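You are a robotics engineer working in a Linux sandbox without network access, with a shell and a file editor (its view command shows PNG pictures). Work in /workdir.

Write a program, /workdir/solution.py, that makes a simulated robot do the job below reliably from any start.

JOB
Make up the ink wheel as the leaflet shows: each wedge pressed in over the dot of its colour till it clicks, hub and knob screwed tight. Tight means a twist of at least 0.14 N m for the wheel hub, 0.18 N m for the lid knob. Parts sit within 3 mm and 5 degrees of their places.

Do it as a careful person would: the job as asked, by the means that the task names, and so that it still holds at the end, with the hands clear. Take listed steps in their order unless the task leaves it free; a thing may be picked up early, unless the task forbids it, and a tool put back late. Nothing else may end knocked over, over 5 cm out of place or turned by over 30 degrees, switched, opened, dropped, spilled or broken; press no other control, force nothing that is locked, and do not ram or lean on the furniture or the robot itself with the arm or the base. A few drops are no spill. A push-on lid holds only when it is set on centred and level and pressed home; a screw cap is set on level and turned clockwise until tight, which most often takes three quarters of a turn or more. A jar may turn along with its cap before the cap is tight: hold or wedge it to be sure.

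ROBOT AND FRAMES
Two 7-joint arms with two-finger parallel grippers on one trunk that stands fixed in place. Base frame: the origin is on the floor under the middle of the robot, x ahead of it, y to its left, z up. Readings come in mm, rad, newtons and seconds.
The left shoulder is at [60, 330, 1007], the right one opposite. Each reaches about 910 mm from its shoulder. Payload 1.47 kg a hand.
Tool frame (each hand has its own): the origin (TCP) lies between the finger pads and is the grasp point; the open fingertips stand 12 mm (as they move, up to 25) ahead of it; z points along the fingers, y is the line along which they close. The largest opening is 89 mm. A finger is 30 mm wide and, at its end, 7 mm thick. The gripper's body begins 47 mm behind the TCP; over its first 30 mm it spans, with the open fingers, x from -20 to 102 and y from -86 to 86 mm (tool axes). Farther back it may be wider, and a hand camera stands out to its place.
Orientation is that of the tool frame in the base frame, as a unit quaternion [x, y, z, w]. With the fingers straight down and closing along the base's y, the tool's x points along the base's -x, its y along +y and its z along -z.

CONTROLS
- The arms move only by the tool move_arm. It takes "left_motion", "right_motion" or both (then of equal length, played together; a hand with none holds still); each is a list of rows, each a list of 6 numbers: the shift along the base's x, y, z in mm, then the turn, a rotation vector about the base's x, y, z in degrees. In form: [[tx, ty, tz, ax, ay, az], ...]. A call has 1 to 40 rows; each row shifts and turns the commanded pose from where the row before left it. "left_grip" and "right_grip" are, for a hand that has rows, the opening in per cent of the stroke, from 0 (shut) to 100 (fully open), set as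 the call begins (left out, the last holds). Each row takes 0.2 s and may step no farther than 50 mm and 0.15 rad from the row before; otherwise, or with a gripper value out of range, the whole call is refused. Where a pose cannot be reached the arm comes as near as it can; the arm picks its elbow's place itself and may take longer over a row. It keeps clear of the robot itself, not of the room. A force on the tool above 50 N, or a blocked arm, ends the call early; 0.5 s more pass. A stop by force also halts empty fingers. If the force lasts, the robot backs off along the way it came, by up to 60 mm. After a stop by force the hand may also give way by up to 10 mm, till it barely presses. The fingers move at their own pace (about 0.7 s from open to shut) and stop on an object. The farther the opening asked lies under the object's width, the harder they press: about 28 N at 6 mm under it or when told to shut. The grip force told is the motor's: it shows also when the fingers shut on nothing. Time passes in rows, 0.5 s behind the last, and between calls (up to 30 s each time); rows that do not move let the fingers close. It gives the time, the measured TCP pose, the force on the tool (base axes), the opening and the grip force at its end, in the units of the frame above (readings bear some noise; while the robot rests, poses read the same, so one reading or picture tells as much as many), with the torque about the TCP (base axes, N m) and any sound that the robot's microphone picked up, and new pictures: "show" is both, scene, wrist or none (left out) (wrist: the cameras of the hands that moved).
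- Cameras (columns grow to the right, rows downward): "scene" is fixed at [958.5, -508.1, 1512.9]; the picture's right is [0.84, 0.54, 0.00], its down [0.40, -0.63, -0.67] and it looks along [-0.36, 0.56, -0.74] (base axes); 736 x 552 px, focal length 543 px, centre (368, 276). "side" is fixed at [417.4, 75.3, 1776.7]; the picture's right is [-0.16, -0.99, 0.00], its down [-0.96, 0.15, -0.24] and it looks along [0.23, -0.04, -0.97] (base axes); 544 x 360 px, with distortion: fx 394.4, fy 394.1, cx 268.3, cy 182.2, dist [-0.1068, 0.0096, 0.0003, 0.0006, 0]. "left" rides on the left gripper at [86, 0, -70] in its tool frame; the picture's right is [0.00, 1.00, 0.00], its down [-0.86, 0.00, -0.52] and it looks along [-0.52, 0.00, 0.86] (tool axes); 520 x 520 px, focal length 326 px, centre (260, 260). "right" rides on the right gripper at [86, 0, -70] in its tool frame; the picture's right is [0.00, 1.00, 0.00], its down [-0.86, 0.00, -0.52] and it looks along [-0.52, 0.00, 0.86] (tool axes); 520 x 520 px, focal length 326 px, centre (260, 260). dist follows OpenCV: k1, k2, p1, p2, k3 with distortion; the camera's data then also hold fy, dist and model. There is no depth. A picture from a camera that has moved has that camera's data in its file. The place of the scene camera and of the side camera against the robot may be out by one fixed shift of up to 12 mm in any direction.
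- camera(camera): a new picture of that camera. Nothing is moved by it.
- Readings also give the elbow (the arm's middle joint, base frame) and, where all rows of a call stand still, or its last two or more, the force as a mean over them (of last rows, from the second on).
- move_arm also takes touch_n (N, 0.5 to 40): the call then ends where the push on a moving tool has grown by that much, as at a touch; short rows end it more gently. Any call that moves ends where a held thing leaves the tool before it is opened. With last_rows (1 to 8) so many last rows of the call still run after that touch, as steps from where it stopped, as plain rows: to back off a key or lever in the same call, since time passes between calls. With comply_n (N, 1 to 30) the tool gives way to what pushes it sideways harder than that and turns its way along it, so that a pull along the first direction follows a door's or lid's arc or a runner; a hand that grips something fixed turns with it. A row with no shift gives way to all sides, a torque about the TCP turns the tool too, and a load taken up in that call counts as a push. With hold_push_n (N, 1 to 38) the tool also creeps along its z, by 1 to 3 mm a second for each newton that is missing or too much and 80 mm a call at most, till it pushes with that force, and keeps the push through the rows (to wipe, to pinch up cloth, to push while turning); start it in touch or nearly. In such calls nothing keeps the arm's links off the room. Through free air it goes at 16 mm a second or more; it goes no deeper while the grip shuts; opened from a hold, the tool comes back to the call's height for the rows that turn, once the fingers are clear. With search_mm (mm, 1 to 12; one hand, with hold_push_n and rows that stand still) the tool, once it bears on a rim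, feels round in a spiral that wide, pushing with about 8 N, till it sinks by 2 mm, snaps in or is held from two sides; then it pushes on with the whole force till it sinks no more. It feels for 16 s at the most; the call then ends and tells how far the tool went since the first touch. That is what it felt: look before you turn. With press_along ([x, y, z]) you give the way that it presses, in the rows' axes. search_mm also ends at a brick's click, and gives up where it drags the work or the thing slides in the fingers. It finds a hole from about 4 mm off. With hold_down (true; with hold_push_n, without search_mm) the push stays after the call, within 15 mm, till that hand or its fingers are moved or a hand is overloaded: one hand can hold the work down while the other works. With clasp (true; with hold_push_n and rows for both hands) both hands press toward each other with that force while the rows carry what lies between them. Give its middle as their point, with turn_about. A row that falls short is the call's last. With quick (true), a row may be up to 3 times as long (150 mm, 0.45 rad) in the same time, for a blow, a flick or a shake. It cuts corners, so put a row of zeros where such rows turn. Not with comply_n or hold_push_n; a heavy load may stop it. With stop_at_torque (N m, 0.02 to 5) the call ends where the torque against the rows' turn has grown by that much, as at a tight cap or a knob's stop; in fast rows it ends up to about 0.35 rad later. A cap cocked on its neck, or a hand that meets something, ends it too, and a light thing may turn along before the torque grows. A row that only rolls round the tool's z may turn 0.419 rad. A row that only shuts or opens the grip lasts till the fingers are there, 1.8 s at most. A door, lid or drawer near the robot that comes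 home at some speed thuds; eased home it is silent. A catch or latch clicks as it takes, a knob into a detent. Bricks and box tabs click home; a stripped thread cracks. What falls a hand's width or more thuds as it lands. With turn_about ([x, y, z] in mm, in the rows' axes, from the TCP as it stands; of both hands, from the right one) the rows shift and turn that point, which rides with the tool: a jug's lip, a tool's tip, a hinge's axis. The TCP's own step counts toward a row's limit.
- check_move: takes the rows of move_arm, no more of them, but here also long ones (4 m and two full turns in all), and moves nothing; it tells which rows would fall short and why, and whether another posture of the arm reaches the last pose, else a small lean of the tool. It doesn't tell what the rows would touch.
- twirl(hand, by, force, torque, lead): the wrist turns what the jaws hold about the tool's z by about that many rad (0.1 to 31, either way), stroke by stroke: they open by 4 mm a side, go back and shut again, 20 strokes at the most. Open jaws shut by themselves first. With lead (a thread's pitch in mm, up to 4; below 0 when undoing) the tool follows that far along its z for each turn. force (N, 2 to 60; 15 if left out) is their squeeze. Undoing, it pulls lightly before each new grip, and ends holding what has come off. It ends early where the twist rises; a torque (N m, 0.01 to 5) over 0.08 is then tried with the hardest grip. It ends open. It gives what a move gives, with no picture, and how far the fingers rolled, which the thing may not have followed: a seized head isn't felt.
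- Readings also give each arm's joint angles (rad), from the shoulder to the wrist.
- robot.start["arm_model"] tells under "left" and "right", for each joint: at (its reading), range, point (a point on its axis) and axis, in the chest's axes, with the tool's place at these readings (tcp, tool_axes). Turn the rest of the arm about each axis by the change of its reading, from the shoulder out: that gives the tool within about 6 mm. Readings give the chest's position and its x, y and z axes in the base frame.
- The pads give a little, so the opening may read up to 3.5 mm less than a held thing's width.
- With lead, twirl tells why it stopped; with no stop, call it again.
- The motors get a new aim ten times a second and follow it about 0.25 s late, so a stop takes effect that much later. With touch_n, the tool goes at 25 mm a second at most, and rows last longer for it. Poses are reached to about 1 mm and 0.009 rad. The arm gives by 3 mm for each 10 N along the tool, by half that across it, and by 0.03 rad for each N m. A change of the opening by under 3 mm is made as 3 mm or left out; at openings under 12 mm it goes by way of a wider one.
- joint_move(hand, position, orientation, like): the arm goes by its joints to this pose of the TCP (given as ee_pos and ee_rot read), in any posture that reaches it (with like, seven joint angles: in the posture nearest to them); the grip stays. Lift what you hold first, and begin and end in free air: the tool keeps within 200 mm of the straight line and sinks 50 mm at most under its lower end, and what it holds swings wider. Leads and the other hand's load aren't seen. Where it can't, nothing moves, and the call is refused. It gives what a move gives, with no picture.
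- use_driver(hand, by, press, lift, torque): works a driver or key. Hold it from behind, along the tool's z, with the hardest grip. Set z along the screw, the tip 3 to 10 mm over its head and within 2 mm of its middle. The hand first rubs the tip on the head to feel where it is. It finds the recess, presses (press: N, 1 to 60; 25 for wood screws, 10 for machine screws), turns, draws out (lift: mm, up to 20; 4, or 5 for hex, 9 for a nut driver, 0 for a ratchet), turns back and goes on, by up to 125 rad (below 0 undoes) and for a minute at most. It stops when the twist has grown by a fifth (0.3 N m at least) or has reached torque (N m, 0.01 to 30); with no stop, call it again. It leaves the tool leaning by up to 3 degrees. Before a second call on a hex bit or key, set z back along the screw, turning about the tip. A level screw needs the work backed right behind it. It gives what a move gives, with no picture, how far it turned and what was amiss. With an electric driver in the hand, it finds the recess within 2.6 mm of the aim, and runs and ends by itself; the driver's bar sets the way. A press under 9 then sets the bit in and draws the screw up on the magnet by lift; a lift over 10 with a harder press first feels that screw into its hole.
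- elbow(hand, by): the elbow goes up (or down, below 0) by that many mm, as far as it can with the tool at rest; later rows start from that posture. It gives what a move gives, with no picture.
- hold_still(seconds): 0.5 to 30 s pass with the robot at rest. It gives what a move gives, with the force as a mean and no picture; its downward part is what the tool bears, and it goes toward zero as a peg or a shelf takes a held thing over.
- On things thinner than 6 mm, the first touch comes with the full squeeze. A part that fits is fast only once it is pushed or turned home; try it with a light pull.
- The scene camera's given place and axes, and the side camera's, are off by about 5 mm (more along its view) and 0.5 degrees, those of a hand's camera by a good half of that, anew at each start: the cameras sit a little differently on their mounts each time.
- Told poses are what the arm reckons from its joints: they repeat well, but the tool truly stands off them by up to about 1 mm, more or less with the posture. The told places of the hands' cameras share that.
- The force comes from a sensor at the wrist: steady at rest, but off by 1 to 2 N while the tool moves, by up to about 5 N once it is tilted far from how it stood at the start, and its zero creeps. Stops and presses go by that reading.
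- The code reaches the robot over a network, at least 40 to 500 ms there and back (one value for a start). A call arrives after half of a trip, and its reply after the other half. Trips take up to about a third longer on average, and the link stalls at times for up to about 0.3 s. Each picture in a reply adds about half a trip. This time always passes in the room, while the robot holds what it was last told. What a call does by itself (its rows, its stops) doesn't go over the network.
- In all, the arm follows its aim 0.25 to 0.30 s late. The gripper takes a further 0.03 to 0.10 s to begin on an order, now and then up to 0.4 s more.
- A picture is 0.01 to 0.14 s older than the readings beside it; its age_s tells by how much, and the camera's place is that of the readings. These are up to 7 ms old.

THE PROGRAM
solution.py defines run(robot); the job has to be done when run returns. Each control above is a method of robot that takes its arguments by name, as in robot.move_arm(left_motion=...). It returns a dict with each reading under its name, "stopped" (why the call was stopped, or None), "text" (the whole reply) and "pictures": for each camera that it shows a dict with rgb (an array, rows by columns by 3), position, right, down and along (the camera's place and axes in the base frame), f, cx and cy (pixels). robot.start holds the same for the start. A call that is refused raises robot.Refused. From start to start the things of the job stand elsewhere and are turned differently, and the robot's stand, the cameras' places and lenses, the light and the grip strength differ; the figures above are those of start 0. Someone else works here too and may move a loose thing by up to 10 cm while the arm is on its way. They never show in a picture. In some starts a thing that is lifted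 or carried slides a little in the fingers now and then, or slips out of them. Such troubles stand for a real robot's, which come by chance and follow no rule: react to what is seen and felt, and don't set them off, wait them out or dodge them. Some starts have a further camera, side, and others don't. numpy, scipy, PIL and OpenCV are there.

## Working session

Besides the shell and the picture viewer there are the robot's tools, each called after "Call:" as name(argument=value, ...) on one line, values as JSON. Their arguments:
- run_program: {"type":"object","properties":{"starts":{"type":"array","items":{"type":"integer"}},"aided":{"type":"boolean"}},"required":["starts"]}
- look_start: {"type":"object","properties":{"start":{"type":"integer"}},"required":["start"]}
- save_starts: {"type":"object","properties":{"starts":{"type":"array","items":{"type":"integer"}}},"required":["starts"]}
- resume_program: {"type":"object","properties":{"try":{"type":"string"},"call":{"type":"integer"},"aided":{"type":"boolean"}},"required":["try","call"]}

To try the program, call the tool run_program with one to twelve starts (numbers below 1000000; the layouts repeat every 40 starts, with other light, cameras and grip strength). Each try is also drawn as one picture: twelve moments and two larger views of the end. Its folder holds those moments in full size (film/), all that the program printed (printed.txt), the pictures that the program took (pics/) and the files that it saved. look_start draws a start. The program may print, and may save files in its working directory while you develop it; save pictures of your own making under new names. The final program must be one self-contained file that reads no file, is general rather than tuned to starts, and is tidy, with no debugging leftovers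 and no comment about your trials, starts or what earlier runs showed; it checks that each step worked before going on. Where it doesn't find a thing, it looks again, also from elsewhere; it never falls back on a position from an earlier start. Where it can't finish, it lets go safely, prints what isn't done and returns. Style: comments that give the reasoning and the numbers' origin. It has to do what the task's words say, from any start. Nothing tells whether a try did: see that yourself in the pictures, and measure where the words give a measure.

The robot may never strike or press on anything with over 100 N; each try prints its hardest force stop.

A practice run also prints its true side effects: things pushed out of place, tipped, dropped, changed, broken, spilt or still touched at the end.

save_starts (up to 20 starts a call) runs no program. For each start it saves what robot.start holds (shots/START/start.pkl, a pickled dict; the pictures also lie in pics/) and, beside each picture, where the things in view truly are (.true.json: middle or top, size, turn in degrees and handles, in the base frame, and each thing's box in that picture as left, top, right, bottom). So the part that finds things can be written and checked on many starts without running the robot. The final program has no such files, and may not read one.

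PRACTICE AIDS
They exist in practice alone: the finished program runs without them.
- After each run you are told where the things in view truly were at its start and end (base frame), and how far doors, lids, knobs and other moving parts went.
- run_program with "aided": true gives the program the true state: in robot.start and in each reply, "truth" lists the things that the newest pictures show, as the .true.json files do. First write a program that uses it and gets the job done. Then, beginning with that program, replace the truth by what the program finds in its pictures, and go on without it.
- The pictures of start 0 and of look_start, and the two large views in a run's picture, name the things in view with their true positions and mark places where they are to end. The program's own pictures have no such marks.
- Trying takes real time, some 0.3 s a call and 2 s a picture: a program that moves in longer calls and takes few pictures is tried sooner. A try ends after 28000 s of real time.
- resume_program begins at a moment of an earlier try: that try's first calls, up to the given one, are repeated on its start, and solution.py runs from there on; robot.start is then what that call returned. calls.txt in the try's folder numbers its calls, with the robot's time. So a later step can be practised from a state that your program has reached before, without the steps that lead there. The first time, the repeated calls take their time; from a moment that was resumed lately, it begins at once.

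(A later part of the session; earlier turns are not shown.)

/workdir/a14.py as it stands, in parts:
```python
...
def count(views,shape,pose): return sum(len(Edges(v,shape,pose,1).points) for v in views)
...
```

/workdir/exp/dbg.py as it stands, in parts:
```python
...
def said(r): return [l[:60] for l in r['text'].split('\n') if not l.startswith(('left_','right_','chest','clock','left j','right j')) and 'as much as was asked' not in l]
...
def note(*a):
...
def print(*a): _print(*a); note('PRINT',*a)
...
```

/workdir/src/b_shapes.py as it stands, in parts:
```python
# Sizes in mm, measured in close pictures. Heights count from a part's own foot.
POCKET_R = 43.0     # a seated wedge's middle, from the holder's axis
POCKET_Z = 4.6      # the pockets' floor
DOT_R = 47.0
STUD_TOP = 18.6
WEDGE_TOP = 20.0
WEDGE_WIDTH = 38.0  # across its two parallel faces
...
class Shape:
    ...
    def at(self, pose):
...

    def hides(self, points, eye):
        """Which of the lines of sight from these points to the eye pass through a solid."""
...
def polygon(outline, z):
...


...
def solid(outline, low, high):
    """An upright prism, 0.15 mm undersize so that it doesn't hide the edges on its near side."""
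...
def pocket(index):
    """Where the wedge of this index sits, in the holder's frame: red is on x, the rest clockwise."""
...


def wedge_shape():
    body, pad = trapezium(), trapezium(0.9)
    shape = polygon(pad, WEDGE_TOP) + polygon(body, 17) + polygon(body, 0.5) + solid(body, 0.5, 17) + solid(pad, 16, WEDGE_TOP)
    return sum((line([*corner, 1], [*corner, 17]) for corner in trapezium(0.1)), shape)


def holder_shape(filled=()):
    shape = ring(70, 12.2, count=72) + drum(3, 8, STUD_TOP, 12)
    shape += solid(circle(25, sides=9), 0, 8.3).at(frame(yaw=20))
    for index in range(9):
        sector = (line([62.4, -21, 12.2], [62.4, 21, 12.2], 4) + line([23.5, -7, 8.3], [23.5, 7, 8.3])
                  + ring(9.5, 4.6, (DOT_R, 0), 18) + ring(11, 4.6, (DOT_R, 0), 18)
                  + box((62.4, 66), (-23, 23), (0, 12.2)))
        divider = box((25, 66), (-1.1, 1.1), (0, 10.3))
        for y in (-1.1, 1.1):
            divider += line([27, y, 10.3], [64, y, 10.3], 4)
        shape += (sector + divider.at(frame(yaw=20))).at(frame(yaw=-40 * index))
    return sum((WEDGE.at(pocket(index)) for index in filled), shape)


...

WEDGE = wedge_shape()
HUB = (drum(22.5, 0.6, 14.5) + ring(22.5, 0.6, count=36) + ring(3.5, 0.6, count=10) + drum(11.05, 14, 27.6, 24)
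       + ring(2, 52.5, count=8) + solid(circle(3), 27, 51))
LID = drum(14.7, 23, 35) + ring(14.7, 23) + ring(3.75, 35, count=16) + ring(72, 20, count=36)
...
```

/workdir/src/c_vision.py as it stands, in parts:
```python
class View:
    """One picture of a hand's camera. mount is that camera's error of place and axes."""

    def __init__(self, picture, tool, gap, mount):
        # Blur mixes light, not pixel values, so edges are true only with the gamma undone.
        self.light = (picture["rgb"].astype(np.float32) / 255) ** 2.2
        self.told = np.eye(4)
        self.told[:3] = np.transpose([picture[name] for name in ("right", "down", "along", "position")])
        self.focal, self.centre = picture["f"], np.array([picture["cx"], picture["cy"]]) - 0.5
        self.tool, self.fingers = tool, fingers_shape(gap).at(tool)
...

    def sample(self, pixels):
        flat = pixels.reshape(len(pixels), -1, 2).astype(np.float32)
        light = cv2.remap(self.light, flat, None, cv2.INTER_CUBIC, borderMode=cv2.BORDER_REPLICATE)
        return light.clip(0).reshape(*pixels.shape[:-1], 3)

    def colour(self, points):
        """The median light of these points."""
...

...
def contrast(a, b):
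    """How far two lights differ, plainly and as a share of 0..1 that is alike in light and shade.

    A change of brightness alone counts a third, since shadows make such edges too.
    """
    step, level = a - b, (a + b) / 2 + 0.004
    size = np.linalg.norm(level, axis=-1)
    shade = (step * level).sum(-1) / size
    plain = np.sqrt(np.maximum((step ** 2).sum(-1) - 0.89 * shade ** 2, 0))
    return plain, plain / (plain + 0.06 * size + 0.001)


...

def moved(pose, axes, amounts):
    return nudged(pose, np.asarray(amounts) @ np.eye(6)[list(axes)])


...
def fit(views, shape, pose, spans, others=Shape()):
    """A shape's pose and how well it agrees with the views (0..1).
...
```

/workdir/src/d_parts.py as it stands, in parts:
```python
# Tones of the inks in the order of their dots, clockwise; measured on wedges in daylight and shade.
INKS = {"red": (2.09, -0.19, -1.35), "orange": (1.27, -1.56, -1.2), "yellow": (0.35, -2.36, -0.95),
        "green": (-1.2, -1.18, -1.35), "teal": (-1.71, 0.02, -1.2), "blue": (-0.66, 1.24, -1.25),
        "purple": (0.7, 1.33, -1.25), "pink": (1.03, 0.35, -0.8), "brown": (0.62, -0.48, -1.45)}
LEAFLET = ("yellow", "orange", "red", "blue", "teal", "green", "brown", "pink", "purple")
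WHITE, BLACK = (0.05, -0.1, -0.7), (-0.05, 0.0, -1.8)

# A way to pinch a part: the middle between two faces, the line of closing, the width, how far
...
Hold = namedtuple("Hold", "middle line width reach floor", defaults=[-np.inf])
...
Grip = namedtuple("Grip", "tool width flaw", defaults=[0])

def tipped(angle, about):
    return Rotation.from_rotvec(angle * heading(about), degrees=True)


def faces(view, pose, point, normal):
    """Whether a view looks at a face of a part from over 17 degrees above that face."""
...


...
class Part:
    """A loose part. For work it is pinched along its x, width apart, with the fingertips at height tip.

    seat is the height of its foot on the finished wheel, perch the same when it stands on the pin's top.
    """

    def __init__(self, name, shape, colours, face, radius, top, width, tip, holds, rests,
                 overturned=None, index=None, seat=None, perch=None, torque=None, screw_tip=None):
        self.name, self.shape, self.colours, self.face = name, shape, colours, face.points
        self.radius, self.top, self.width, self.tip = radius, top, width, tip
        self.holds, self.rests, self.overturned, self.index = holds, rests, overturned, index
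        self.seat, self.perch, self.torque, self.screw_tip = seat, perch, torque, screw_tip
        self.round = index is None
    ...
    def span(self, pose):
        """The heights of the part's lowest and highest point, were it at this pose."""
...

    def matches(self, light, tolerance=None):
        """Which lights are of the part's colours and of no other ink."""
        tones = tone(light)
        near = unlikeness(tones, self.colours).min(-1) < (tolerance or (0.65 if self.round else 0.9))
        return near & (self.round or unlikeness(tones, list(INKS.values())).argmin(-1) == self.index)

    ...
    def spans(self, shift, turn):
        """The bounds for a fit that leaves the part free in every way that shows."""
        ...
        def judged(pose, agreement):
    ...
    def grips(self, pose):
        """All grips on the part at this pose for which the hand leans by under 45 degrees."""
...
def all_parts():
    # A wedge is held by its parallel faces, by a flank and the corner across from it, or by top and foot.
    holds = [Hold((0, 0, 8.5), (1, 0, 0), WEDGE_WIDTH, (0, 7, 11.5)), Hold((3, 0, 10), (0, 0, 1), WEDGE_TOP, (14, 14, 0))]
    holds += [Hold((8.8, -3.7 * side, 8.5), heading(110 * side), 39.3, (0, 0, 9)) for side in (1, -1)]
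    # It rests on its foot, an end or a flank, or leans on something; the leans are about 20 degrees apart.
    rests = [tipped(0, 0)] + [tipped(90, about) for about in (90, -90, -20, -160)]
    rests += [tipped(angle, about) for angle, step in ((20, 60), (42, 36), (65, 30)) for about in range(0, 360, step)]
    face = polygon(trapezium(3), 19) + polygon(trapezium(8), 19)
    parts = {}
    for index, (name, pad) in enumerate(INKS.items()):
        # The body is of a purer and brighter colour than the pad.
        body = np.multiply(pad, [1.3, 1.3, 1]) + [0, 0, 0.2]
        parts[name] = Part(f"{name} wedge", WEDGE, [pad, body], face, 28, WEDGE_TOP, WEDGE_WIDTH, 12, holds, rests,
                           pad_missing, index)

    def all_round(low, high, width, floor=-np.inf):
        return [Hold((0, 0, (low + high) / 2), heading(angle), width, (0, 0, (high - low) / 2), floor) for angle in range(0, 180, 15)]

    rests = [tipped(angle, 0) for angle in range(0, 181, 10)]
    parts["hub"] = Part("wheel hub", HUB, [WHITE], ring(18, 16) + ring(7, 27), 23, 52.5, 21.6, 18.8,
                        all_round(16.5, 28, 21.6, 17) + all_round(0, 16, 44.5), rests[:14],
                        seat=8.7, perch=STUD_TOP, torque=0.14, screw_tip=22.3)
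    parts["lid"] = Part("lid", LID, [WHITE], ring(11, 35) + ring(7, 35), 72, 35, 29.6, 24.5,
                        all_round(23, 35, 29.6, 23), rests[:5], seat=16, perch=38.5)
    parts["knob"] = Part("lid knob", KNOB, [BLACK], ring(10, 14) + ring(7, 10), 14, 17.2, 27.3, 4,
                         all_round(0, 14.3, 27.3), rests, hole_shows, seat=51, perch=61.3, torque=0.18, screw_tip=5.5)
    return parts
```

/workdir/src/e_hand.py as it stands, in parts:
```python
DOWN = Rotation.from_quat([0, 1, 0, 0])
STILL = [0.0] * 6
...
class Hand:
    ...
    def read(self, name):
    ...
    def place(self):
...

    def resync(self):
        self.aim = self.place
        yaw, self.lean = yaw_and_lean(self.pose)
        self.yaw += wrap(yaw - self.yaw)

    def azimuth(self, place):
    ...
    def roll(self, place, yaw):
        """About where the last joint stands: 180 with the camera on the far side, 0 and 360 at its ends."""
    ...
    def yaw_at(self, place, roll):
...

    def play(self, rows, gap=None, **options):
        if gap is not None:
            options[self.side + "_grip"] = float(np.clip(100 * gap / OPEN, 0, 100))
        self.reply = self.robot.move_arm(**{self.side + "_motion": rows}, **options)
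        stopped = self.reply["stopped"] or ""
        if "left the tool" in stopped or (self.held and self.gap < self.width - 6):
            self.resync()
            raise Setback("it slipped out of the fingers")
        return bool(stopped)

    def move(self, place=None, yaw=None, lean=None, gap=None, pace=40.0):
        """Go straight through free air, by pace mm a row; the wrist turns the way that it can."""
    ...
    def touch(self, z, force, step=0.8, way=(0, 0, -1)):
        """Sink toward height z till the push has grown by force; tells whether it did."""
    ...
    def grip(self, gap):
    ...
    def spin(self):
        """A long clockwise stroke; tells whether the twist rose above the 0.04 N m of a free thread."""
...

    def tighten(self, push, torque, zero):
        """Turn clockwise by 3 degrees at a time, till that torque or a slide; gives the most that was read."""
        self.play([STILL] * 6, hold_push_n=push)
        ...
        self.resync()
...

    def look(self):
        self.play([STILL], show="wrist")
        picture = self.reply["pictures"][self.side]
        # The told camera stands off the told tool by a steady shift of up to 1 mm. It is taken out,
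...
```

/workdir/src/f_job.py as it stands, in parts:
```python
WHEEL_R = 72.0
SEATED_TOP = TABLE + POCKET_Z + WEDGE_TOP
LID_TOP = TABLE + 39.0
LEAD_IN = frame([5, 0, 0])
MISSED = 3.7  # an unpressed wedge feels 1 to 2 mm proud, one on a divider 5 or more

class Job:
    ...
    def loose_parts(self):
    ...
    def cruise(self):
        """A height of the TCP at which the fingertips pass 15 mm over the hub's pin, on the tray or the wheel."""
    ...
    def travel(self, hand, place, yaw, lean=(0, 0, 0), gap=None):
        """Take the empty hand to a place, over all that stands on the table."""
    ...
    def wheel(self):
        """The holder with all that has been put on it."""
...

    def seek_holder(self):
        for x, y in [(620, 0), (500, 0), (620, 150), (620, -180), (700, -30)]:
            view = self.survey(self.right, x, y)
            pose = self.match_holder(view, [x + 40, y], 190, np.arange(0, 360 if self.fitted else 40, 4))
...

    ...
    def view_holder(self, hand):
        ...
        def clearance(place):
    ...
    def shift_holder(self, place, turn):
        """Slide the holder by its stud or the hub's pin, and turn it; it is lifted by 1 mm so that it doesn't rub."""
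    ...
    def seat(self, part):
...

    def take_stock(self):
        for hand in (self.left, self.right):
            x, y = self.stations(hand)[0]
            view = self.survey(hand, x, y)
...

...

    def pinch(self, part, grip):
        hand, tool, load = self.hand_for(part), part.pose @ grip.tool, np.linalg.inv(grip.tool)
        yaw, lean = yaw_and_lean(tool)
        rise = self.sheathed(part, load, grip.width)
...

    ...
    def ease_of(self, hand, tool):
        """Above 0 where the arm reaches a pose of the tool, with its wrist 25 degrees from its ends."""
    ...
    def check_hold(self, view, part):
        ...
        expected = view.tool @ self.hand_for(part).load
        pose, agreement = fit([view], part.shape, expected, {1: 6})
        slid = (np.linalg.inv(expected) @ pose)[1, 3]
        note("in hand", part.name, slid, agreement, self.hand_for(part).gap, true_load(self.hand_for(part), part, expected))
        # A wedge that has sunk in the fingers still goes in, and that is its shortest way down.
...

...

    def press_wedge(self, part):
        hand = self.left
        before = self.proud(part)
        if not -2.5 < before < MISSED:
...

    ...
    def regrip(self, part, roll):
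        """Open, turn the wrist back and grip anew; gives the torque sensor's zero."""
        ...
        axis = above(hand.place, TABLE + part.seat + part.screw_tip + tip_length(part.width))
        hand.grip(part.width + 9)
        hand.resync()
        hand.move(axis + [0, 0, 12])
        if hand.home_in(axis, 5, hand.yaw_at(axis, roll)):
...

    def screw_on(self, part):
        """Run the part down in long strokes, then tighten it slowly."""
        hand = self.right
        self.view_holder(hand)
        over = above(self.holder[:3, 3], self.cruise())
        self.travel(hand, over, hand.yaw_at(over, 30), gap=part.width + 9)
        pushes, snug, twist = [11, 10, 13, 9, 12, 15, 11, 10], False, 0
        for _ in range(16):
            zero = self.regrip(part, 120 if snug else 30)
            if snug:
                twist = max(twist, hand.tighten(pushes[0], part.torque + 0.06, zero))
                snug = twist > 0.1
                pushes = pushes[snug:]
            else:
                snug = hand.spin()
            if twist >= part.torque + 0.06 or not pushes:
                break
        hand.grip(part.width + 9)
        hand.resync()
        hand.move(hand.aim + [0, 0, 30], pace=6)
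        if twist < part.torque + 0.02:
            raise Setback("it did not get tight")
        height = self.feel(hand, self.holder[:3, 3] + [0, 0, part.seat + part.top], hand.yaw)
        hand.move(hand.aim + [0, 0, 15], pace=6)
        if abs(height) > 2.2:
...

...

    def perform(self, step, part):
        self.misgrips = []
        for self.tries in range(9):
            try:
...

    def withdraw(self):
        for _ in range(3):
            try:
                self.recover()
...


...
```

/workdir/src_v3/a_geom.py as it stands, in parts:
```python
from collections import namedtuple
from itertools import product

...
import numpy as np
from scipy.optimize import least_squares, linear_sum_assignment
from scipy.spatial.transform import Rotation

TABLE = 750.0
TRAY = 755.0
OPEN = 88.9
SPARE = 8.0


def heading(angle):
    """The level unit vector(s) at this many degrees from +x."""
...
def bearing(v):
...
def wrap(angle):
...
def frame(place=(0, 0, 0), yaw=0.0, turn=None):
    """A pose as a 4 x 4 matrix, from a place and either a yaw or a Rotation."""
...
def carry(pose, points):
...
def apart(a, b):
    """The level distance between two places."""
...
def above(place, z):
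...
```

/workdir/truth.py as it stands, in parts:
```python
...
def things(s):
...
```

```bash
cd /workdir && for s in 1 12 24; do echo == $s; grep -E -- '-- push|dz|spin' runs/029_start$s/notes.txt | cut -d' ' -f3- | grep -v 'spin.*False'; done
```

```text
== 1
spin 163.26 [616.4 -35.5 806.5] True 21.80 ['stopped in row 22 (right hand): the torque grew by the amoun']
-- push 11 zero 0.01 T -0.02 21.80 holder -92 hub-holder 128 knob-hub 43  hand-knob 116 hand-hub 159
    [0.   0.14 0.18 0.21 0.22 0.16 0.22 0.23 0.22 0.23 0.23 0.21 0.1 ] dz -1.20 21.40 holder -103 hub-holder 114 knob-hub 68  hand-knob 80 hand-hub 148
-- push 12 zero 0.00 T 0.01 21.40 holder -103 hub-holder 114 knob-hub 68  hand-knob 170 hand-hub -122
    [0.   0.23 0.27 0.23 0.19 0.27 0.24 0.26 0.28 0.26 0.22 0.27 0.27] dz -0.20 21.40 holder -136 hub-holder 114 knob-hub 101  hand-knob 134 hand-hub -125
-- push 13 zero 0.02 T 0.00 21.40 holder -136 hub-holder 114 knob-hub 101  hand-knob 134 hand-hub -125
    [0.   0.24 0.28 0.28 0.25 0.26 0.27 0.26 0.24 0.25 0.28 0.26 0.25] dz -0.30 21.40 holder -169 hub-holder 114 knob-hub 134  hand-knob 99 hand-hub -127
spin 238.03 [619.9 -34.  832.1] True 27.70 ['stopped in row 29 (right hand): the torque grew by the amoun']
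-- push 11 zero 0.01 T 0.00 27.70 holder -166 hub-holder 114 knob-hub -151  hand-knob 53 hand-hub -98
    [0.   0.06 0.07 0.1  0.13 0.17 0.18 0.18 0.21 0.22 0.21 0.23 0.19] dz -1.90 27.30 holder -176 hub-holder 114 knob-hub -166  hand-knob 42 hand-hub -124
-- push 12 zero 0.01 T 0.02 27.30 holder -176 hub-holder 114 knob-hub -167  hand-knob 133 hand-hub -34
    [0.   0.21 0.24 0.22 0.23 0.24 0.22 0.25 0.24 0.21 0.25 0.2  0.22] dz -0.50 27.30 holder 153 hub-holder 114 knob-hub -170  hand-knob 132 hand-hub -38
-- push 13 zero -0.01 T 0.04 27.30 holder 153 hub-holder 114 knob-hub -170  hand-knob 132 hand-hub -38
    [0.   0.25 0.27 0.26 0.29 0.28 0.29 0.28 0.29 0.28 0.28 0.24 0.25] dz -0.40 27.70 holder 121 hub-holder 114 knob-hub -172  hand-knob 130 hand-hub -42
-- push 14 zero 0.01 T 0.03 27.70 holder 120 hub-holder 115 knob-hub -173  hand-knob 131 hand-hub -42
    [0.   0.25 0.22 0.24 0.25 0.23 0.22 0.23 0.27 0.24 0.21] dz -2.60 28.10 holder 102 hub-holder 114 knob-hub -174  hand-knob 122 hand-hub -52
-- push 15 zero 0.00 T 0.01 28.10 holder 102 hub-holder 114 knob-hub -174  hand-knob -148 hand-hub 38
    [0.   0.19 0.16 0.13 0.09] dz -2.50 27.70 holder 101 hub-holder 114 knob-hub -175  hand-knob -158 hand-hub 27
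-- push 16 zero 0.00 T -0.02 27.70 holder 101 hub-holder 114 knob-hub -174  hand-knob -159 hand-hub 27
    [0.   0.01 0.14 0.21 0.29] dz -2.20 27.30 holder 99 hub-holder 115 knob-hub -175  hand-knob -168 hand-hub 17
-- push 14 zero 0.01 T 0.01 27.30 holder 99 hub-holder 114 knob-hub -174  hand-knob -168 hand-hub 18
    [0.   0.26 0.27 0.27 0.25 0.2  0.28 0.28 0.27 0.28 0.27 0.27 0.23] dz -2.00 27.70 holder 73 hub-holder 114 knob-hub -178  hand-knob -174 hand-hub 8
-- push 18 zero 0.00 T 0.02 27.70 holder 72 hub-holder 115 knob-hub -178  hand-knob -173 hand-hub 9
    [0.   0.18 0.14] dz -2.10 28.10 holder 72 hub-holder 114 knob-hub -177  hand-knob -179 hand-hub 4
== 12
spin 165.86 [634.1 -30.2 806.4] True 21.70 ['stopped in row 22 (right hand): the torque grew by the amoun']
-- push 11 zero 0.00 T -0.01 21.70 holder -71 hub-holder 115 knob-hub 18  hand-knob 130 hand-hub 148
    [0.   0.17 0.2  0.2  0.17 0.22 0.18 0.23 0.21 0.22 0.23 0.24 0.22] dz -0.50 21.70 holder -93 hub-holder 103 knob-hub 52  hand-knob 94 hand-hub 146
-- push 12 zero -0.01 T 0.02 21.70 holder -93 hub-holder 103 knob-hub 52  hand-knob -176 hand-hub -124
    [0.   0.25 0.25 0.26 0.21 0.28 0.28 0.21 0.25 0.25 0.26 0.25 0.26] dz -0.30 21.70 holder -126 hub-holder 102 knob-hub 86  hand-knob 148 hand-hub -126
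-- push 13 zero 0.00 T 0.00 21.70 holder -126 hub-holder 103 knob-hub 85  hand-knob 148 hand-hub -127
    [0.   0.22 0.26 0.27 0.29 0.26 0.25 0.25 0.26 0.26 0.3  0.27 0.27] dz -0.40 21.70 holder -160 hub-holder 102 knob-hub 120  hand-knob 113 hand-hub -127
spin 229.01 [639.4 -26.4 830.8] True 27.40 ['stopped in row 29 (right hand): the torque grew by the amoun']
-- push 11 zero 0.00 T 0.02 27.40 holder -159 hub-holder 102 knob-hub -156  hand-knob 71 hand-hub -85
    [0.   0.15 0.15 0.16 0.22 0.22 0.22 0.22 0.24 0.22 0.24 0.24 0.19] dz -0.40 27.40 holder -178 hub-holder 103 knob-hub -173  hand-knob 71 hand-hub -102
-- push 12 zero 0.01 T 0.02 27.40 holder -178 hub-holder 102 knob-hub -172  hand-knob 71 hand-hub -101
    [0.   0.22 0.21 0.23 0.25 0.16 0.21 0.22 0.22 0.23 0.22 0.23 0.23] dz -0.80 27.70 holder 150 hub-holder 102 knob-hub -175  hand-knob 70 hand-hub -105
-- push 13 zero 0.00 T 0.03 27.70 holder 150 hub-holder 102 knob-hub -175  hand-knob 160 hand-hub -15
    [0.   0.23 0.26 0.25 0.22 0.26 0.28 0.25 0.17 0.26 0.08 0.23] dz -2.10 28.10 holder 128 hub-holder 102 knob-hub -177  hand-knob 151 hand-hub -26
-- push 14 zero 0.00 T 0.01 28.10 holder 128 hub-holder 102 knob-hub -177  hand-knob 151 hand-hub -26
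    [0.   0.18 0.16 0.1  0.09] dz -2.30 27.70 holder 127 hub-holder 102 knob-hub -177  hand-knob 140 hand-hub -37
-- push 15 zero 0.00 T -0.03 27.70 holder 127 hub-holder 102 knob-hub -177  hand-knob 140 hand-hub -37
    [0.   0.05 0.18 0.21 0.28 0.29 0.28 0.33 0.27 0.31] dz -2.10 27.70 holder 112 hub-holder 102 knob-hub -179  hand-knob 131 hand-hub -48
-- push 16 zero 0.00 T 0.05 27.70 holder 112 hub-holder 102 knob-hub -179  hand-knob -140 hand-hub 41
    [0.   0.28 0.26 0.21 0.21] dz -2.40 28.10 holder 109 hub-holder 103 knob-hub -180  hand-knob -148 hand-hub 32
-- push 14 zero 0.00 T 0.02 28.10 holder 109 hub-holder 103 knob-hub -180  hand-knob -148 hand-hub 32
    [0.   0.23 0.2  0.14 0.11] dz -2.20 27.70 holder 108 hub-holder 102 knob-hub -180  hand-knob -158 hand-hub 22
-- push 18 zero 0.00 T -0.05 27.70 holder 108 hub-holder 103 knob-hub 179  hand-knob -158 hand-hub 21
    [ 0.   -0.04  0.09  0.23] dz -2.90 27.40 holder 108 hub-holder 102 knob-hub -180  hand-knob -166 hand-hub 14
== 24
spin 165.45 [552.1  76.9 805.8] True 21.70 ['stopped in row 22 (right hand): the torque grew by the amoun']
-- push 11 zero 0.01 T 0.00 21.70 holder -96 hub-holder 18 knob-hub -27  hand-knob -51 hand-hub -78
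    [0.   0.15 0.2  0.22 0.23 0.21 0.2  0.19 0.22 0.21 0.22 0.22 0.21] dz -0.30 21.70 holder -119 hub-holder 8 knob-hub 6  hand-knob -86 hand-hub -80
-- push 12 zero 0.00 T 0.01 21.70 holder -119 hub-holder 8 knob-hub 6  hand-knob 3 hand-hub 9
    [0.   0.24 0.24 0.24 0.24 0.23 0.24 0.24 0.24 0.27 0.24 0.27 0.23] dz -0.20 21.70 holder -151 hub-holder 6 knob-hub 40  hand-knob -32 hand-hub 8
-- push 13 zero 0.00 T 0.01 21.70 holder -151 hub-holder 6 knob-hub 40  hand-knob -32 hand-hub 8
    [0.   0.21 0.22 0.27 0.25 0.25 0.23 0.25 0.25 0.27 0.25 0.18 0.21] dz -0.30 22.00 holder 176 hub-holder 6 knob-hub 73  hand-knob -68 hand-hub 5
spin 236.24 [556.6  80.6 830.8] True 27.40 ['stopped in row 29 (right hand): the torque grew by the amoun']
-- push 11 zero 0.00 T 0.01 27.40 holder 178 hub-holder 6 knob-hub 146  hand-knob -106 hand-hub 40
    [0.   0.16 0.16 0.19 0.2  0.21 0.19 0.23 0.22 0.21 0.21 0.22 0.23] dz -0.50 27.40 holder 158 hub-holder 6 knob-hub 132  hand-knob -108 hand-hub 24
-- push 12 zero -0.01 T 0.03 27.40 holder 158 hub-holder 6 knob-hub 132  hand-knob -18 hand-hub 114
    [0.   0.2  0.26 0.26 0.25 0.23 0.21 0.24 0.23 0.21 0.22 0.23 0.25] dz -0.80 27.70 holder 127 hub-holder 5 knob-hub 130  hand-knob -19 hand-hub 111
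-- push 13 zero 0.00 T 0.01 27.70 holder 127 hub-holder 5 knob-hub 130  hand-knob -19 hand-hub 111
    [0.   0.24 0.23 0.25 0.27 0.25 0.23 0.26 0.23 0.23 0.27 0.26 0.26] dz -1.20 27.70 holder 99 hub-holder 5 knob-hub 127  hand-knob -24 hand-hub 103
-- push 14 zero 0.00 T 0.01 27.70 holder 98 hub-holder 6 knob-hub 127  hand-knob -24 hand-hub 103
    [0.   0.23 0.26 0.23 0.18 0.17] dz -2.10 28.10 holder 94 hub-holder 5 knob-hub 126  hand-knob -32 hand-hub 94
-- push 15 zero -0.01 T -0.01 28.10 holder 94 hub-holder 5 knob-hub 126  hand-knob -33 hand-hub 93
    [ 0.    0.11  0.07 -0.02  0.15] dz -2.30 27.40 holder 93 hub-holder 6 knob-hub 126  hand-knob -44 hand-hub 82
-- push 16 zero 0.00 T 0.01 27.40 holder 94 hub-holder 5 knob-hub 126  hand-knob 45 hand-hub 171
    [0.   0.24 0.29 0.28 0.26 0.26 0.26] dz -2.30 27.70 holder 85 hub-holder 5 knob-hub 125  hand-knob 38 hand-hub 163
-- push 14 zero 0.00 T 0.02 27.70 holder 85 hub-holder 5 knob-hub 125  hand-knob 38 hand-hub 163
    [0.   0.25 0.23 0.2  0.23 0.14 0.16] dz -2.60 28.10 holder 79 hub-holder 5 knob-hub 124  hand-knob 27 hand-hub 151
-- push 18 zero 0.00 T -0.01 28.10 holder 79 hub-holder 6 knob-hub 123  hand-knob 27 hand-hub 150
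    [0.   0.06 0.05] dz -2.20 27.70 holder 79 hub-holder 5 knob-hub 124  hand-knob 21 hand-hub 145
```

```bash
cd /workdir && cp -r src src_v4 && python3 - <<'EOF'
import re
p='src/e_hand.py'; s=open(p).read()
a=s.index('    def tighten(self'); b=s.index('    def look(self')
s=s[:a]+'''    def tighten(self, push, zero):
        """A slow clockwise stroke, ended if the fingers slide down; gives the twist at rest after each 3 degrees."""
        self.play([STILL] * 6, hold_push_n=push)
        start, twists = self.place[2], []
        while len(twists) < 12 and self.place[2] > start - 2:
            self.play([[0, 0, 0, 0, 0, -1]] * 3, hold_push_n=push)
            twists.append(self.read("torque")[2] - zero)
        note("tighten", push, np.array(twists), self.place[2] - start, self.read("grip_force"), said(self.reply))
        self.resync()
        return twists

'''+s[b:]
open(p,'w').write(s)
p='src/f_job.py'; s=open(p).read()
a=s.index('    def screw_on(self'); b=s.index('        hand.grip(part.width + 9)\n        hand.resync()\n        hand.move(hand.aim + [0, 0, 30], pace=6)')
s=s[:a]+'''    def screw_on(self, part):
        """Run the part down in long strokes, then tighten it slowly.

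        The hand's push holds the wheel down: it turns along only at 0.02 N m for each newton.
        From 14 N on the fingers begin to slide down the knob.
        """
        hand = self.right
        self.view_holder(hand)
        over = above(self.holder[:3, 3], self.cruise())
        self.travel(hand, over, hand.yaw_at(over, 30), gap=part.width + 9)
        pushes, snug, twists = [11, 12, 13, 13, 14, 12, 13, 11], False, [0] * 6
        for _ in range(18):
            # The fingers hold best on the facets that they have settled on, so they go back by quarter turns.
            zero = self.regrip(part, 120 + (hand.roll(hand.aim, hand.yaw) - 120) % 90 if snug else 30)
            if snug:
                # Single readings scatter by 0.03 N m, so the twist that counts is the least of the six highest.
                twists = sorted(twists + hand.tighten(pushes[0], zero))[-6:]
                snug = twists[-1] > 0.1
                pushes = pushes[snug:]
            else:
                snug = hand.spin()
            if twists[0] >= part.torque + 0.07 or not pushes:
                break
'''+s[b:]
s=s.replace('        if twist < part.torque + 0.02:\n','        note("twist", part.name, np.array(twists))\n        if twists[0] < part.torque + 0.03:\n')
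open(p,'w').write(s)
EOF
python3 build.py exp/dbg.py; awk 'length>120' src/*.py | wc -l; python3 - <<'EOF'
import numpy as np
print([1,2,3][np.bool_(True):] if False else '', type(sorted([0,0]+[0.2])[-1]>0.1))
EOF
```

```text
1619 lines
20
 <class 'bool'>
```

```bash
cd /workdir && ls shots | head -50 | tr '\n' ' '; ls shots/12 shots/12/pics; ls v | grep -i -E 'leaf|lf' ; python3 - <<'EOF'
import json,glob
for s in range(40):
    for f in sorted(glob.glob(f'shots/{s}/pics/*.true.json')):
        T=json.load(open(f))
        T=T if isinstance(T,list) else T.get('things',T)
        for t in T:
            if 'leaflet' in t['name']: print(s,f.split('/')[-1],t.get('centre'),t.get('box'))
EOF
```

```text
0 1 10 11 12 13 14 15 16 17 18 19 2 20 21 22 23 24 25 26 27 28 29 3 30 31 32 33 34 35 36 37 38 39 4 5 6 7 8 9 shots/12:
pics
start.pkl

shots/12/pics:
000_left.json
000_left.png
000_left.true.json
000_right.json
000_right.png
000_right.true.json
000_scene.json
000_scene.png
000_scene.true.json
000_side.json
000_side.png
000_side.true.json
12 000_left.true.json [880.0, -45.0, 943.0] [15, 349, 218, 520]
12 000_right.true.json [880.0, -45.0, 943.0] [194, 371, 421, 520]
12 000_scene.true.json [880.0, -45.0, 943.0] [418, 0, 684, 310]
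12 000_side.true.json [880.0, -45.0, 943.0] [316, 112, 436, 232]
```

```bash
cd /workdir && ls v | wc -l; ls -tr v | head -30 | tr '\n' ' '; python3 - <<'EOF'
import cv2,numpy as np
ims=[cv2.resize(cv2.imread(f'shots/{s}/pics/000_scene.png'),(552,414),interpolation=cv2.INTER_AREA) for s in (0,5,12,19,27,33)]
cv2.imwrite('v/scenes6.png',np.vstack([np.hstack(ims[:3]),np.hstack(ims[3:])]))
EOF
```

```text
21
b.png log3.png log26.png mount3.npy mount8.npy mount11.npy mount13.npy mount17.npy mount24.npy mount26.npy mount27.npy mount29.npy mount32.npy col.pkl t1.png inhand.png a.png miss.png t27.png cases.png inv.png 
```

View /workdir/v/scenes6.png

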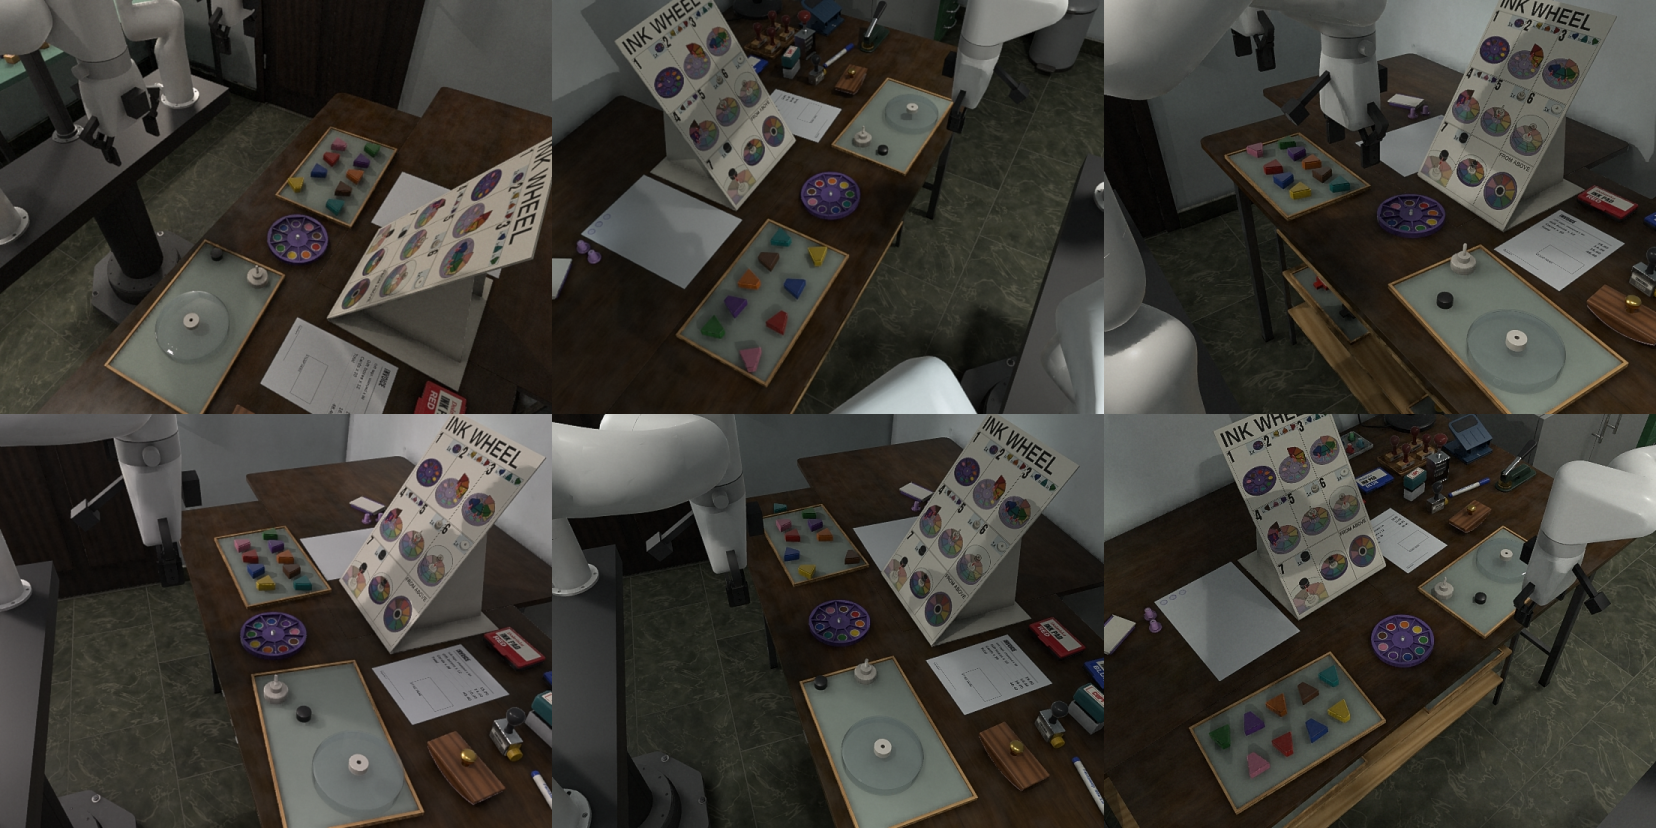

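```bash
cd /workdir && awk 'length>120 && $0 !~ /^ *note\(/ {print FILENAME":"FNR": "$0}' src/*.py
```

```text
src/a_geom.py:71:     return np.array([[x * half, y * side, z] for half, side, z in levels for x in (-1, -0.5, 0, 0.5, 1) for y in (-1, 1)]
src/b_shapes.py:91:     shape = polygon(pad, WEDGE_TOP) + polygon(body, 17) + polygon(body, 0.5) + solid(body, 0.5, 17) + solid(pad, 16, WEDGE_TOP)
src/d_parts.py:34:             edge, middle = (view.colour(carry(pose, [[*point, z] for point in np.linspace(a, b, 12)[2:-2] for z in heights]))
src/d_parts.py:44:     shares = [view.colour(hole).sum() / (view.colour(rest).sum() + 1e-5) for view in views if faces(view, pose, [0, 0, 14.3], [0, 0, 1])]
src/d_parts.py:112:             pose, agreement = fit([view], self.shape, pose, {0: 2, 1: 2, 2: 6} if self.round else {0: 2, 1: 2, 5: 5, 2: 6})
src/d_parts.py:135:             found.append(judged(*fit(views, self.shape, sight @ stance @ frame(-self.middle), self.spans(1.5, 8), others)))
src/d_parts.py:168:                     yield Grip(tool, hold.width, 3 * (8 - overlap) + abs(aside) + abs(hold.width - self.width) ** 0.1 * 10)
src/d_parts.py:187:     holds = [Hold((0, 0, 8.5), (1, 0, 0), WEDGE_WIDTH, (0, 7, 11.5)), Hold((3, 0, 10), (0, 0, 1), WEDGE_TOP, (14, 14, 0))]
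src/d_parts.py:201:         return [Hold((0, 0, (low + high) / 2), heading(angle), width, (0, 0, (high - low) / 2), floor) for angle in range(0, 180, 15)]
src/f_job.py:82:         return [(x, y * hand.sign) for x, y in ((600, 270), (490, 330), (600, 30), (490, 60), (580, 480), (690, 180), (560, -150))]
src/f_job.py:191:         return next(place for place in places if all(clearance(point) >= need for point in np.linspace(start, place, 20)))
src/f_job.py:237:             self.shift_holder(place, wrap(self.left.azimuth(place) + 180 - bearing((self.holder @ pocket(middle))[:, 0])))
src/f_job.py:372:         """Set the held part on its home, as upright as the grip allows, with the hand leaning away from its shoulder."""
src/f_job.py:411:         return sum(apart(tool[:3, 3], other[:3, 3]) < 5 and abs(tool[:3, 1] @ other[:3, 1]) > 0.95 for other in self.misgrips)
src/f_job.py:417:         things = sum((other.shape.at(other.pose) for other in self.loose_parts() if other is not part), self.wheel().at(self.holder))
src/f_job.py:432:             if points[:, 2].min() > part.span(part.pose)[0] and not things.hides(points, carry(tool, [0, 0, -5000])).any():
src/f_job.py:449:                 grips.sort(key=lambda grip: -min(self.ease_of(hand, pose @ grip.tool) for pose in (part.pose, self.seat(part) @ LEAD_IN)))
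```

```bash
cd /workdir && cat > tidy1.py <<'EOF'
def sub(p,pairs):
    s=open(p).read()
    for a,b in pairs:
        assert s.count(a)==1,(p,s.count(a),a)
        s=s.replace(a,b)
    open(p,'w').write(s)

sub('src/a_geom.py',[
('from collections import namedtuple\n','''"""Make up the ink wheel: nine wedges with the left hand, then hub, lid and knob with the right.

Every part is found by laying a model of its edges on the hand cameras' pictures. The pockets leave
under 1 mm of play, so each camera's mount is first calibrated on the holder, and the last millimetres
are made by touch. Each step is checked; after a setback the step looks again and starts over.

Lengths are in mm, angles in degrees, forces in N, twists in N m. Poses are 4 x 4 matrices.
"""
from collections import namedtuple
'''),
('''TABLE = 750.0
TRAY = 755.0
OPEN = 88.9
SPARE = 8.0

''','''TABLE = 750.0  # the table's top, by touch
TRAY = 755.0   # the trays' floor; their rims are 5 mm higher
OPEN = 88.9    # the fingers' widest gap
SPARE = 8.0    # reach that is kept in hand, since the arm's model is good to about 6 mm


# Geometry
'''),
('''    return np.array([[x * half, y * side, z] for half, side, z in levels for x in (-1, -0.5, 0, 0.5, 1) for y in (-1, 1)]
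                    + [[102, y, -37] for y in (-25, 25)])''',
'''    points = [[x * half, y * side, z] for half, side, z in levels for x in (-1, -0.5, 0, 0.5, 1) for y in (-1, 1)]
    return np.array(points + [[102, y, -37] for y in (-25, 25)])'''),
])

sub('src/b_shapes.py',[
('# Sizes in mm, measured in close pictures. Heights count from a part\'s own foot.\n',
 '# The parts\' shapes. All sizes are measured in close pictures; heights count from a part\'s own foot.\n\n'),
('DOT_R = 47.0\nSTUD_TOP = 18.6\n','DOT_R = 47.0        # the dots\' middles, from the holder\'s axis\nSTUD_TOP = 18.6     # the threaded stud that takes the hub\n'),
('''    shape = polygon(pad, WEDGE_TOP) + polygon(body, 17) + polygon(body, 0.5) + solid(body, 0.5, 17) + solid(pad, 16, WEDGE_TOP)
''','''    shape = polygon(pad, WEDGE_TOP) + polygon(body, 17) + polygon(body, 0.5)
    shape += solid(body, 0.5, 17) + solid(pad, 16, WEDGE_TOP)
'''),
('def wedge_shape():\n','def wedge_shape():\n    """The body, and the ink pad on it."""\n'),
('def holder_shape(filled=()):\n','def holder_shape(filled=()):\n    """The rim, the stud on its plateau, nine pockets with dot and divider, and the wedges of these indices."""\n'),
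('WEDGE = wedge_shape()\n','WEDGE = wedge_shape()\n# The hub is a disc, a shoulder and a pin; the lid a white boss with a hole, on a clear plate with a skirt.\n'),
])

sub('src/c_vision.py',[
('class View:\n','# Seeing\n\nclass View:\n'),
('''    def sample(self, pixels):
''','''    def sample(self, pixels):
        """The light at an array of pixels."""
'''),
('''    A change of brightness alone counts a third, since shadows make such edges too.
''','''    A change of brightness alone counts a third, since shadows make such edges too.
    The share is a half where the lights differ by 6 per cent, a few times the pictures' grain.
'''),
('def moved(pose, axes, amounts):\n','def moved(pose, axes, amounts):\n    """As nudged, for some of the six axes."""\n'),
])

sub('src/d_parts.py',[
('# Tones of the inks in the order of their dots, clockwise; measured on wedges in daylight and shade.\n',
 '# The loose parts\n\n# Tones of the inks in the order of their dots, clockwise; measured on wedges in light and shade.\n'),
('LEAFLET = (','# The wedges in the order of the leaflet\'s steps 2 to 4.\nLEAFLET = ('),
('WHITE, BLACK = (0.05, -0.1, -0.7), (-0.05, 0.0, -1.8)\n','WHITE, BLACK = (0.05, -0.1, -0.7), (-0.05, 0.0, -1.8)  # the tones of hub and lid, and of the knob\n'),
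('def tipped(angle, about):\n','def tipped(angle, about):\n    """The turn by an angle about the level axis at the bearing about."""\n'),
('''            edge, middle = (view.colour(carry(pose, [[*point, z] for point in np.linspace(a, b, 12)[2:-2] for z in heights]))
''','''            side = np.linspace(a, b, 12)[2:-2]
            edge, middle = (view.colour(carry(pose, [[*point, z] for point in side for z in heights]))
'''),
('''    shares = [view.colour(hole).sum() / (view.colour(rest).sum() + 1e-5) for view in views if faces(view, pose, [0, 0, 14.3], [0, 0, 1])]
''','''    shares = [view.colour(hole).sum() / (view.colour(rest).sum() + 1e-5)
              for view in views if faces(view, pose, [0, 0, 14.3], [0, 0, 1])]
'''),
('''    seat is the height of its foot on the finished wheel, perch the same when it stands on the pin's top.
''','''    face marks points on its top that show its colour, holds are its other grips, rests the ways it may lie,
    and overturned tells from views whether it is upside down. A wedge has the index of its pocket.
    For the round parts, seat is the height of the foot on the finished wheel, perch the same when it stands
    on the pin's top, torque the twist asked for, and screw_tip the fingertips' height while it is screwed.
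'''),
('''        """Which lights are of the part's colours and of no other ink."""
''','''        """Which lights are of the part's colours and of no other ink; neighbouring inks are 1.1 or more apart."""
'''),
('''            pose, agreement = fit([view], self.shape, pose, {0: 2, 1: 2, 2: 6} if self.round else {0: 2, 1: 2, 5: 5, 2: 6})
''','''            spans = {0: 2, 1: 2, 2: 6} if self.round else {0: 2, 1: 2, 5: 5, 2: 6}
            pose, agreement = fit([view], self.shape, pose, spans)
'''),
('''            found.append(judged(*fit(views, self.shape, sight @ stance @ frame(-self.middle), self.spans(1.5, 8), others)))
''','''            pose = sight @ stance @ frame(-self.middle)
            found.append(judged(*fit(views, self.shape, pose, self.spans(1.5, 8), others)))
'''),
('''                    yield Grip(tool, hold.width, 3 * (8 - overlap) + abs(aside) + abs(hold.width - self.width) ** 0.1 * 10)
''','''                    flaw = 3 * (8 - overlap) + abs(aside) + 10 * abs(hold.width - self.width) ** 0.1
                    yield Grip(tool, hold.width, flaw)
'''),
('''    holds = [Hold((0, 0, 8.5), (1, 0, 0), WEDGE_WIDTH, (0, 7, 11.5)), Hold((3, 0, 10), (0, 0, 1), WEDGE_TOP, (14, 14, 0))]
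''','''    holds = [Hold((0, 0, 8.5), (1, 0, 0), WEDGE_WIDTH, (0, 7, 11.5)),
             Hold((3, 0, 10), (0, 0, 1), WEDGE_TOP, (14, 14, 0))]
'''),
('''        return [Hold((0, 0, (low + high) / 2), heading(angle), width, (0, 0, (high - low) / 2), floor) for angle in range(0, 180, 15)]
''','''        return [Hold((0, 0, (low + high) / 2), heading(angle), width, (0, 0, (high - low) / 2), floor)
                for angle in range(0, 180, 15)]
'''),
('''    rests = [tipped(angle, 0) for angle in range(0, 181, 10)]
''','''    # Seats and perches follow from the stack: plateau, hub's shoulder, lid's boss. The twists are the job's.
    rests = [tipped(angle, 0) for angle in range(0, 181, 10)]
'''),
])

sub('src/e_hand.py',[
('DOWN = Rotation','# The hands\n\nDOWN = Rotation'),
('''    def resync(self):
''','''    def resync(self):
        """After a stop, the commanded pose is the one that is read."""
'''),
('''    def play(self, rows, gap=None, **options):
''','''    def play(self, rows, gap=None, **options):
        """Run rows, and tell whether they were stopped. The pads give by 3.5 mm at most, so 6 mean a loss."""
'''),
('''    def look(self):
''','''    def look(self):
        """A view from this hand's camera; the still row brings readings that belong to the picture."""
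'''),
])

sub('src/f_job.py',[
('''WHEEL_R = 72.0
''','''# The job

WHEEL_R = 72.0  # the lid's radius; the holder's is 2 mm less
'''),
('LEAD_IN = frame([5, 0, 0])\n','LEAD_IN = frame([5, 0, 0])  # where a wedge is let go, told from its seat\n'),
('''        return [(x, y * hand.sign) for x, y in ((600, 270), (490, 330), (600, 30), (490, 60), (580, 480), (690, 180), (560, -150))]
''','''        """Places for wide views that together cover the table as far as this hand reaches, its own side first."""
        places = (600, 270), (490, 330), (600, 30), (490, 60), (580, 480), (690, 180), (560, -150)
        return [(x, y * hand.sign) for x, y in places]
'''),
('''    def seek_holder(self):
''','''    def seek_holder(self):
        """Look for the holder between the arms, from one place after another."""
'''),
('''        return next(place for place in places if all(clearance(point) >= need for point in np.linspace(start, place, 20)))
''','''        return next(place for place in places if min(map(clearance, np.linspace(start, place, 20))) >= need)
'''),
('''            self.shift_holder(place, wrap(self.left.azimuth(place) + 180 - bearing((self.holder @ pocket(middle))[:, 0])))
''','''            facing = bearing((self.holder @ pocket(middle))[:, 0])
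            self.shift_holder(place, wrap(self.left.azimuth(place) + 180 - facing))
'''),
('''    def take_stock(self):
''','''    def take_stock(self):
        """Note what stands where, so that it is kept clear of; each part is looked at anew before it is taken."""
'''),
('''    def pinch(self, part, grip):
''','''    def pinch(self, part, grip):
        """Come in with 6 mm of room on each side, and squeeze fully."""
'''),
('''"""Set the held part on its home, as upright as the grip allows, with the hand leaning away from its shoulder."""''',
 '''"""Set the held part on its home, as upright as the grip allows, the hand leaning away from its shoulder."""'''),
('''        return sum(apart(tool[:3, 3], other[:3, 3]) < 5 and abs(tool[:3, 1] @ other[:3, 1]) > 0.95 for other in self.misgrips)
''','''        return sum(apart(tool[:3, 3], other[:3, 3]) < 5 and abs(tool[:3, 1] @ other[:3, 1]) > 0.95
                   for other in self.misgrips)
'''),
('''        things = sum((other.shape.at(other.pose) for other in self.loose_parts() if other is not part), self.wheel().at(self.holder))
''','''        things = sum((other.shape.at(other.pose) for other in self.loose_parts() if other is not part),
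                     self.wheel().at(self.holder))
'''),
('''            if points[:, 2].min() > part.span(part.pose)[0] and not things.hides(points, carry(tool, [0, 0, -5000])).any():
''','''            blocked = things.hides(points, carry(tool, [0, 0, -5000])).any()
            if points[:, 2].min() > part.span(part.pose)[0] and not blocked:
'''),
('''                grips.sort(key=lambda grip: -min(self.ease_of(hand, pose @ grip.tool) for pose in (part.pose, self.seat(part) @ LEAD_IN)))
''','''                ends = part.pose, self.seat(part) @ LEAD_IN
                grips.sort(key=lambda grip: -min(self.ease_of(hand, pose @ grip.tool) for pose in ends))
'''),
('''    def press_wedge(self, part):
''','''    def press_wedge(self, part):
        """Press a wedge home with the shut fingers; it clicks at between 12 and 22 N."""
'''),
('''    def perform(self, step, part):
''','''    def perform(self, step, part):
        """Try a step until its checks pass, up to nine times."""
'''),
('''    def withdraw(self):
''','''    def withdraw(self):
        """Leave the hands empty and well clear of the table."""
'''),
])
EOF
python3 tidy1.py && awk 'length>120 && $0 !~ /^ *note\(/ {print FILENAME":"FNR": "$0}' src/*.py; python3 - <<'EOF'
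import numpy as np
INKS = {"red": (2.09, -0.19, -1.35), "orange": (1.27, -1.56, -1.2), "yellow": (0.35, -2.36, -0.95),
        "green": (-1.2, -1.18, -1.35), "teal": (-1.71, 0.02, -1.2), "blue": (-0.66, 1.24, -1.25),
        "purple": (0.7, 1.33, -1.25), "pink": (1.03, 0.35, -0.8), "brown": (0.62, -0.48, -1.45)}
A=np.array(list(INKS.values())); D=np.linalg.norm(A[:,None]-A,axis=-1); print(np.sort(D,1)[:,1])
EOF
python3 build.py && python3 -c "
import ast,sys
src=open('solution.py').read(); t=ast.parse(src)
import collections
names=collections.Counter(n.id for n in ast.walk(t) if isinstance(n,ast.Name) and isinstance(n.ctx,ast.Load))
attrs=collections.Counter(n.attr for n in ast.walk(t) if isinstance(n,ast.Attribute) and isinstance(n.ctx,ast.Load))
for n in ast.walk(t):
    if isinstance(n,ast.FunctionDef):
        if not names[n.name] and not attrs[n.name] and not n.name.startswith('__'): print('unused def',n.name)
        loads={m.id for m in ast.walk(n) if isinstance(m,ast.Name) and isinstance(m.ctx,ast.Load)}
        for m in ast.walk(n):
            if isinstance(m,ast.Name) and isinstance(m.ctx,ast.Store) and m.id not in loads and m.id!='_': print('unused var',n.name,m.id)
        for a in n.args.args:
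            if a.arg not in loads and a.arg!='self': print('unused arg',n.name,a.arg)
    if isinstance(n,ast.Attribute) and isinstance(n.ctx,ast.Store) and not attrs[n.attr]: print('unused attr',n.attr)
for n in t.body:
    if isinstance(n,ast.Assign):
        for m in ast.walk(n.targets[0]):
            if isinstance(m,ast.Name) and not names[m.id]: print('unused const',m.id)
    if isinstance(n,(ast.Import,ast.ImportFrom)):
        for a in n.names:
            if not names[a.asname or a.name]: print('unused import',a.name)
"
```

```text
[1.31061054 1.24454811 1.24454811 1.31247857 1.31247857 1.36297469
 1.12774111 1.12774111 1.13114986]
1608 lines
unused def run
unused var check_hold agreement
unused import linear_sum_assignment
```

```bash
cd /workdir && sed -i 's/from scipy.optimize import least_squares, linear_sum_assignment/from scipy.optimize import least_squares/' src/a_geom.py && sed -i 's/pose, agreement = fit(\[view\], part.shape, expected, {1: 6})/pose, _ = fit([view], part.shape, expected, {1: 6})/; s/note("in hand", part.name, slid, agreement,/note("in hand", part.name, slid, _,/' src/f_job.py && python3 build.py exp/dbg.py
```

```text
1674 lines
```

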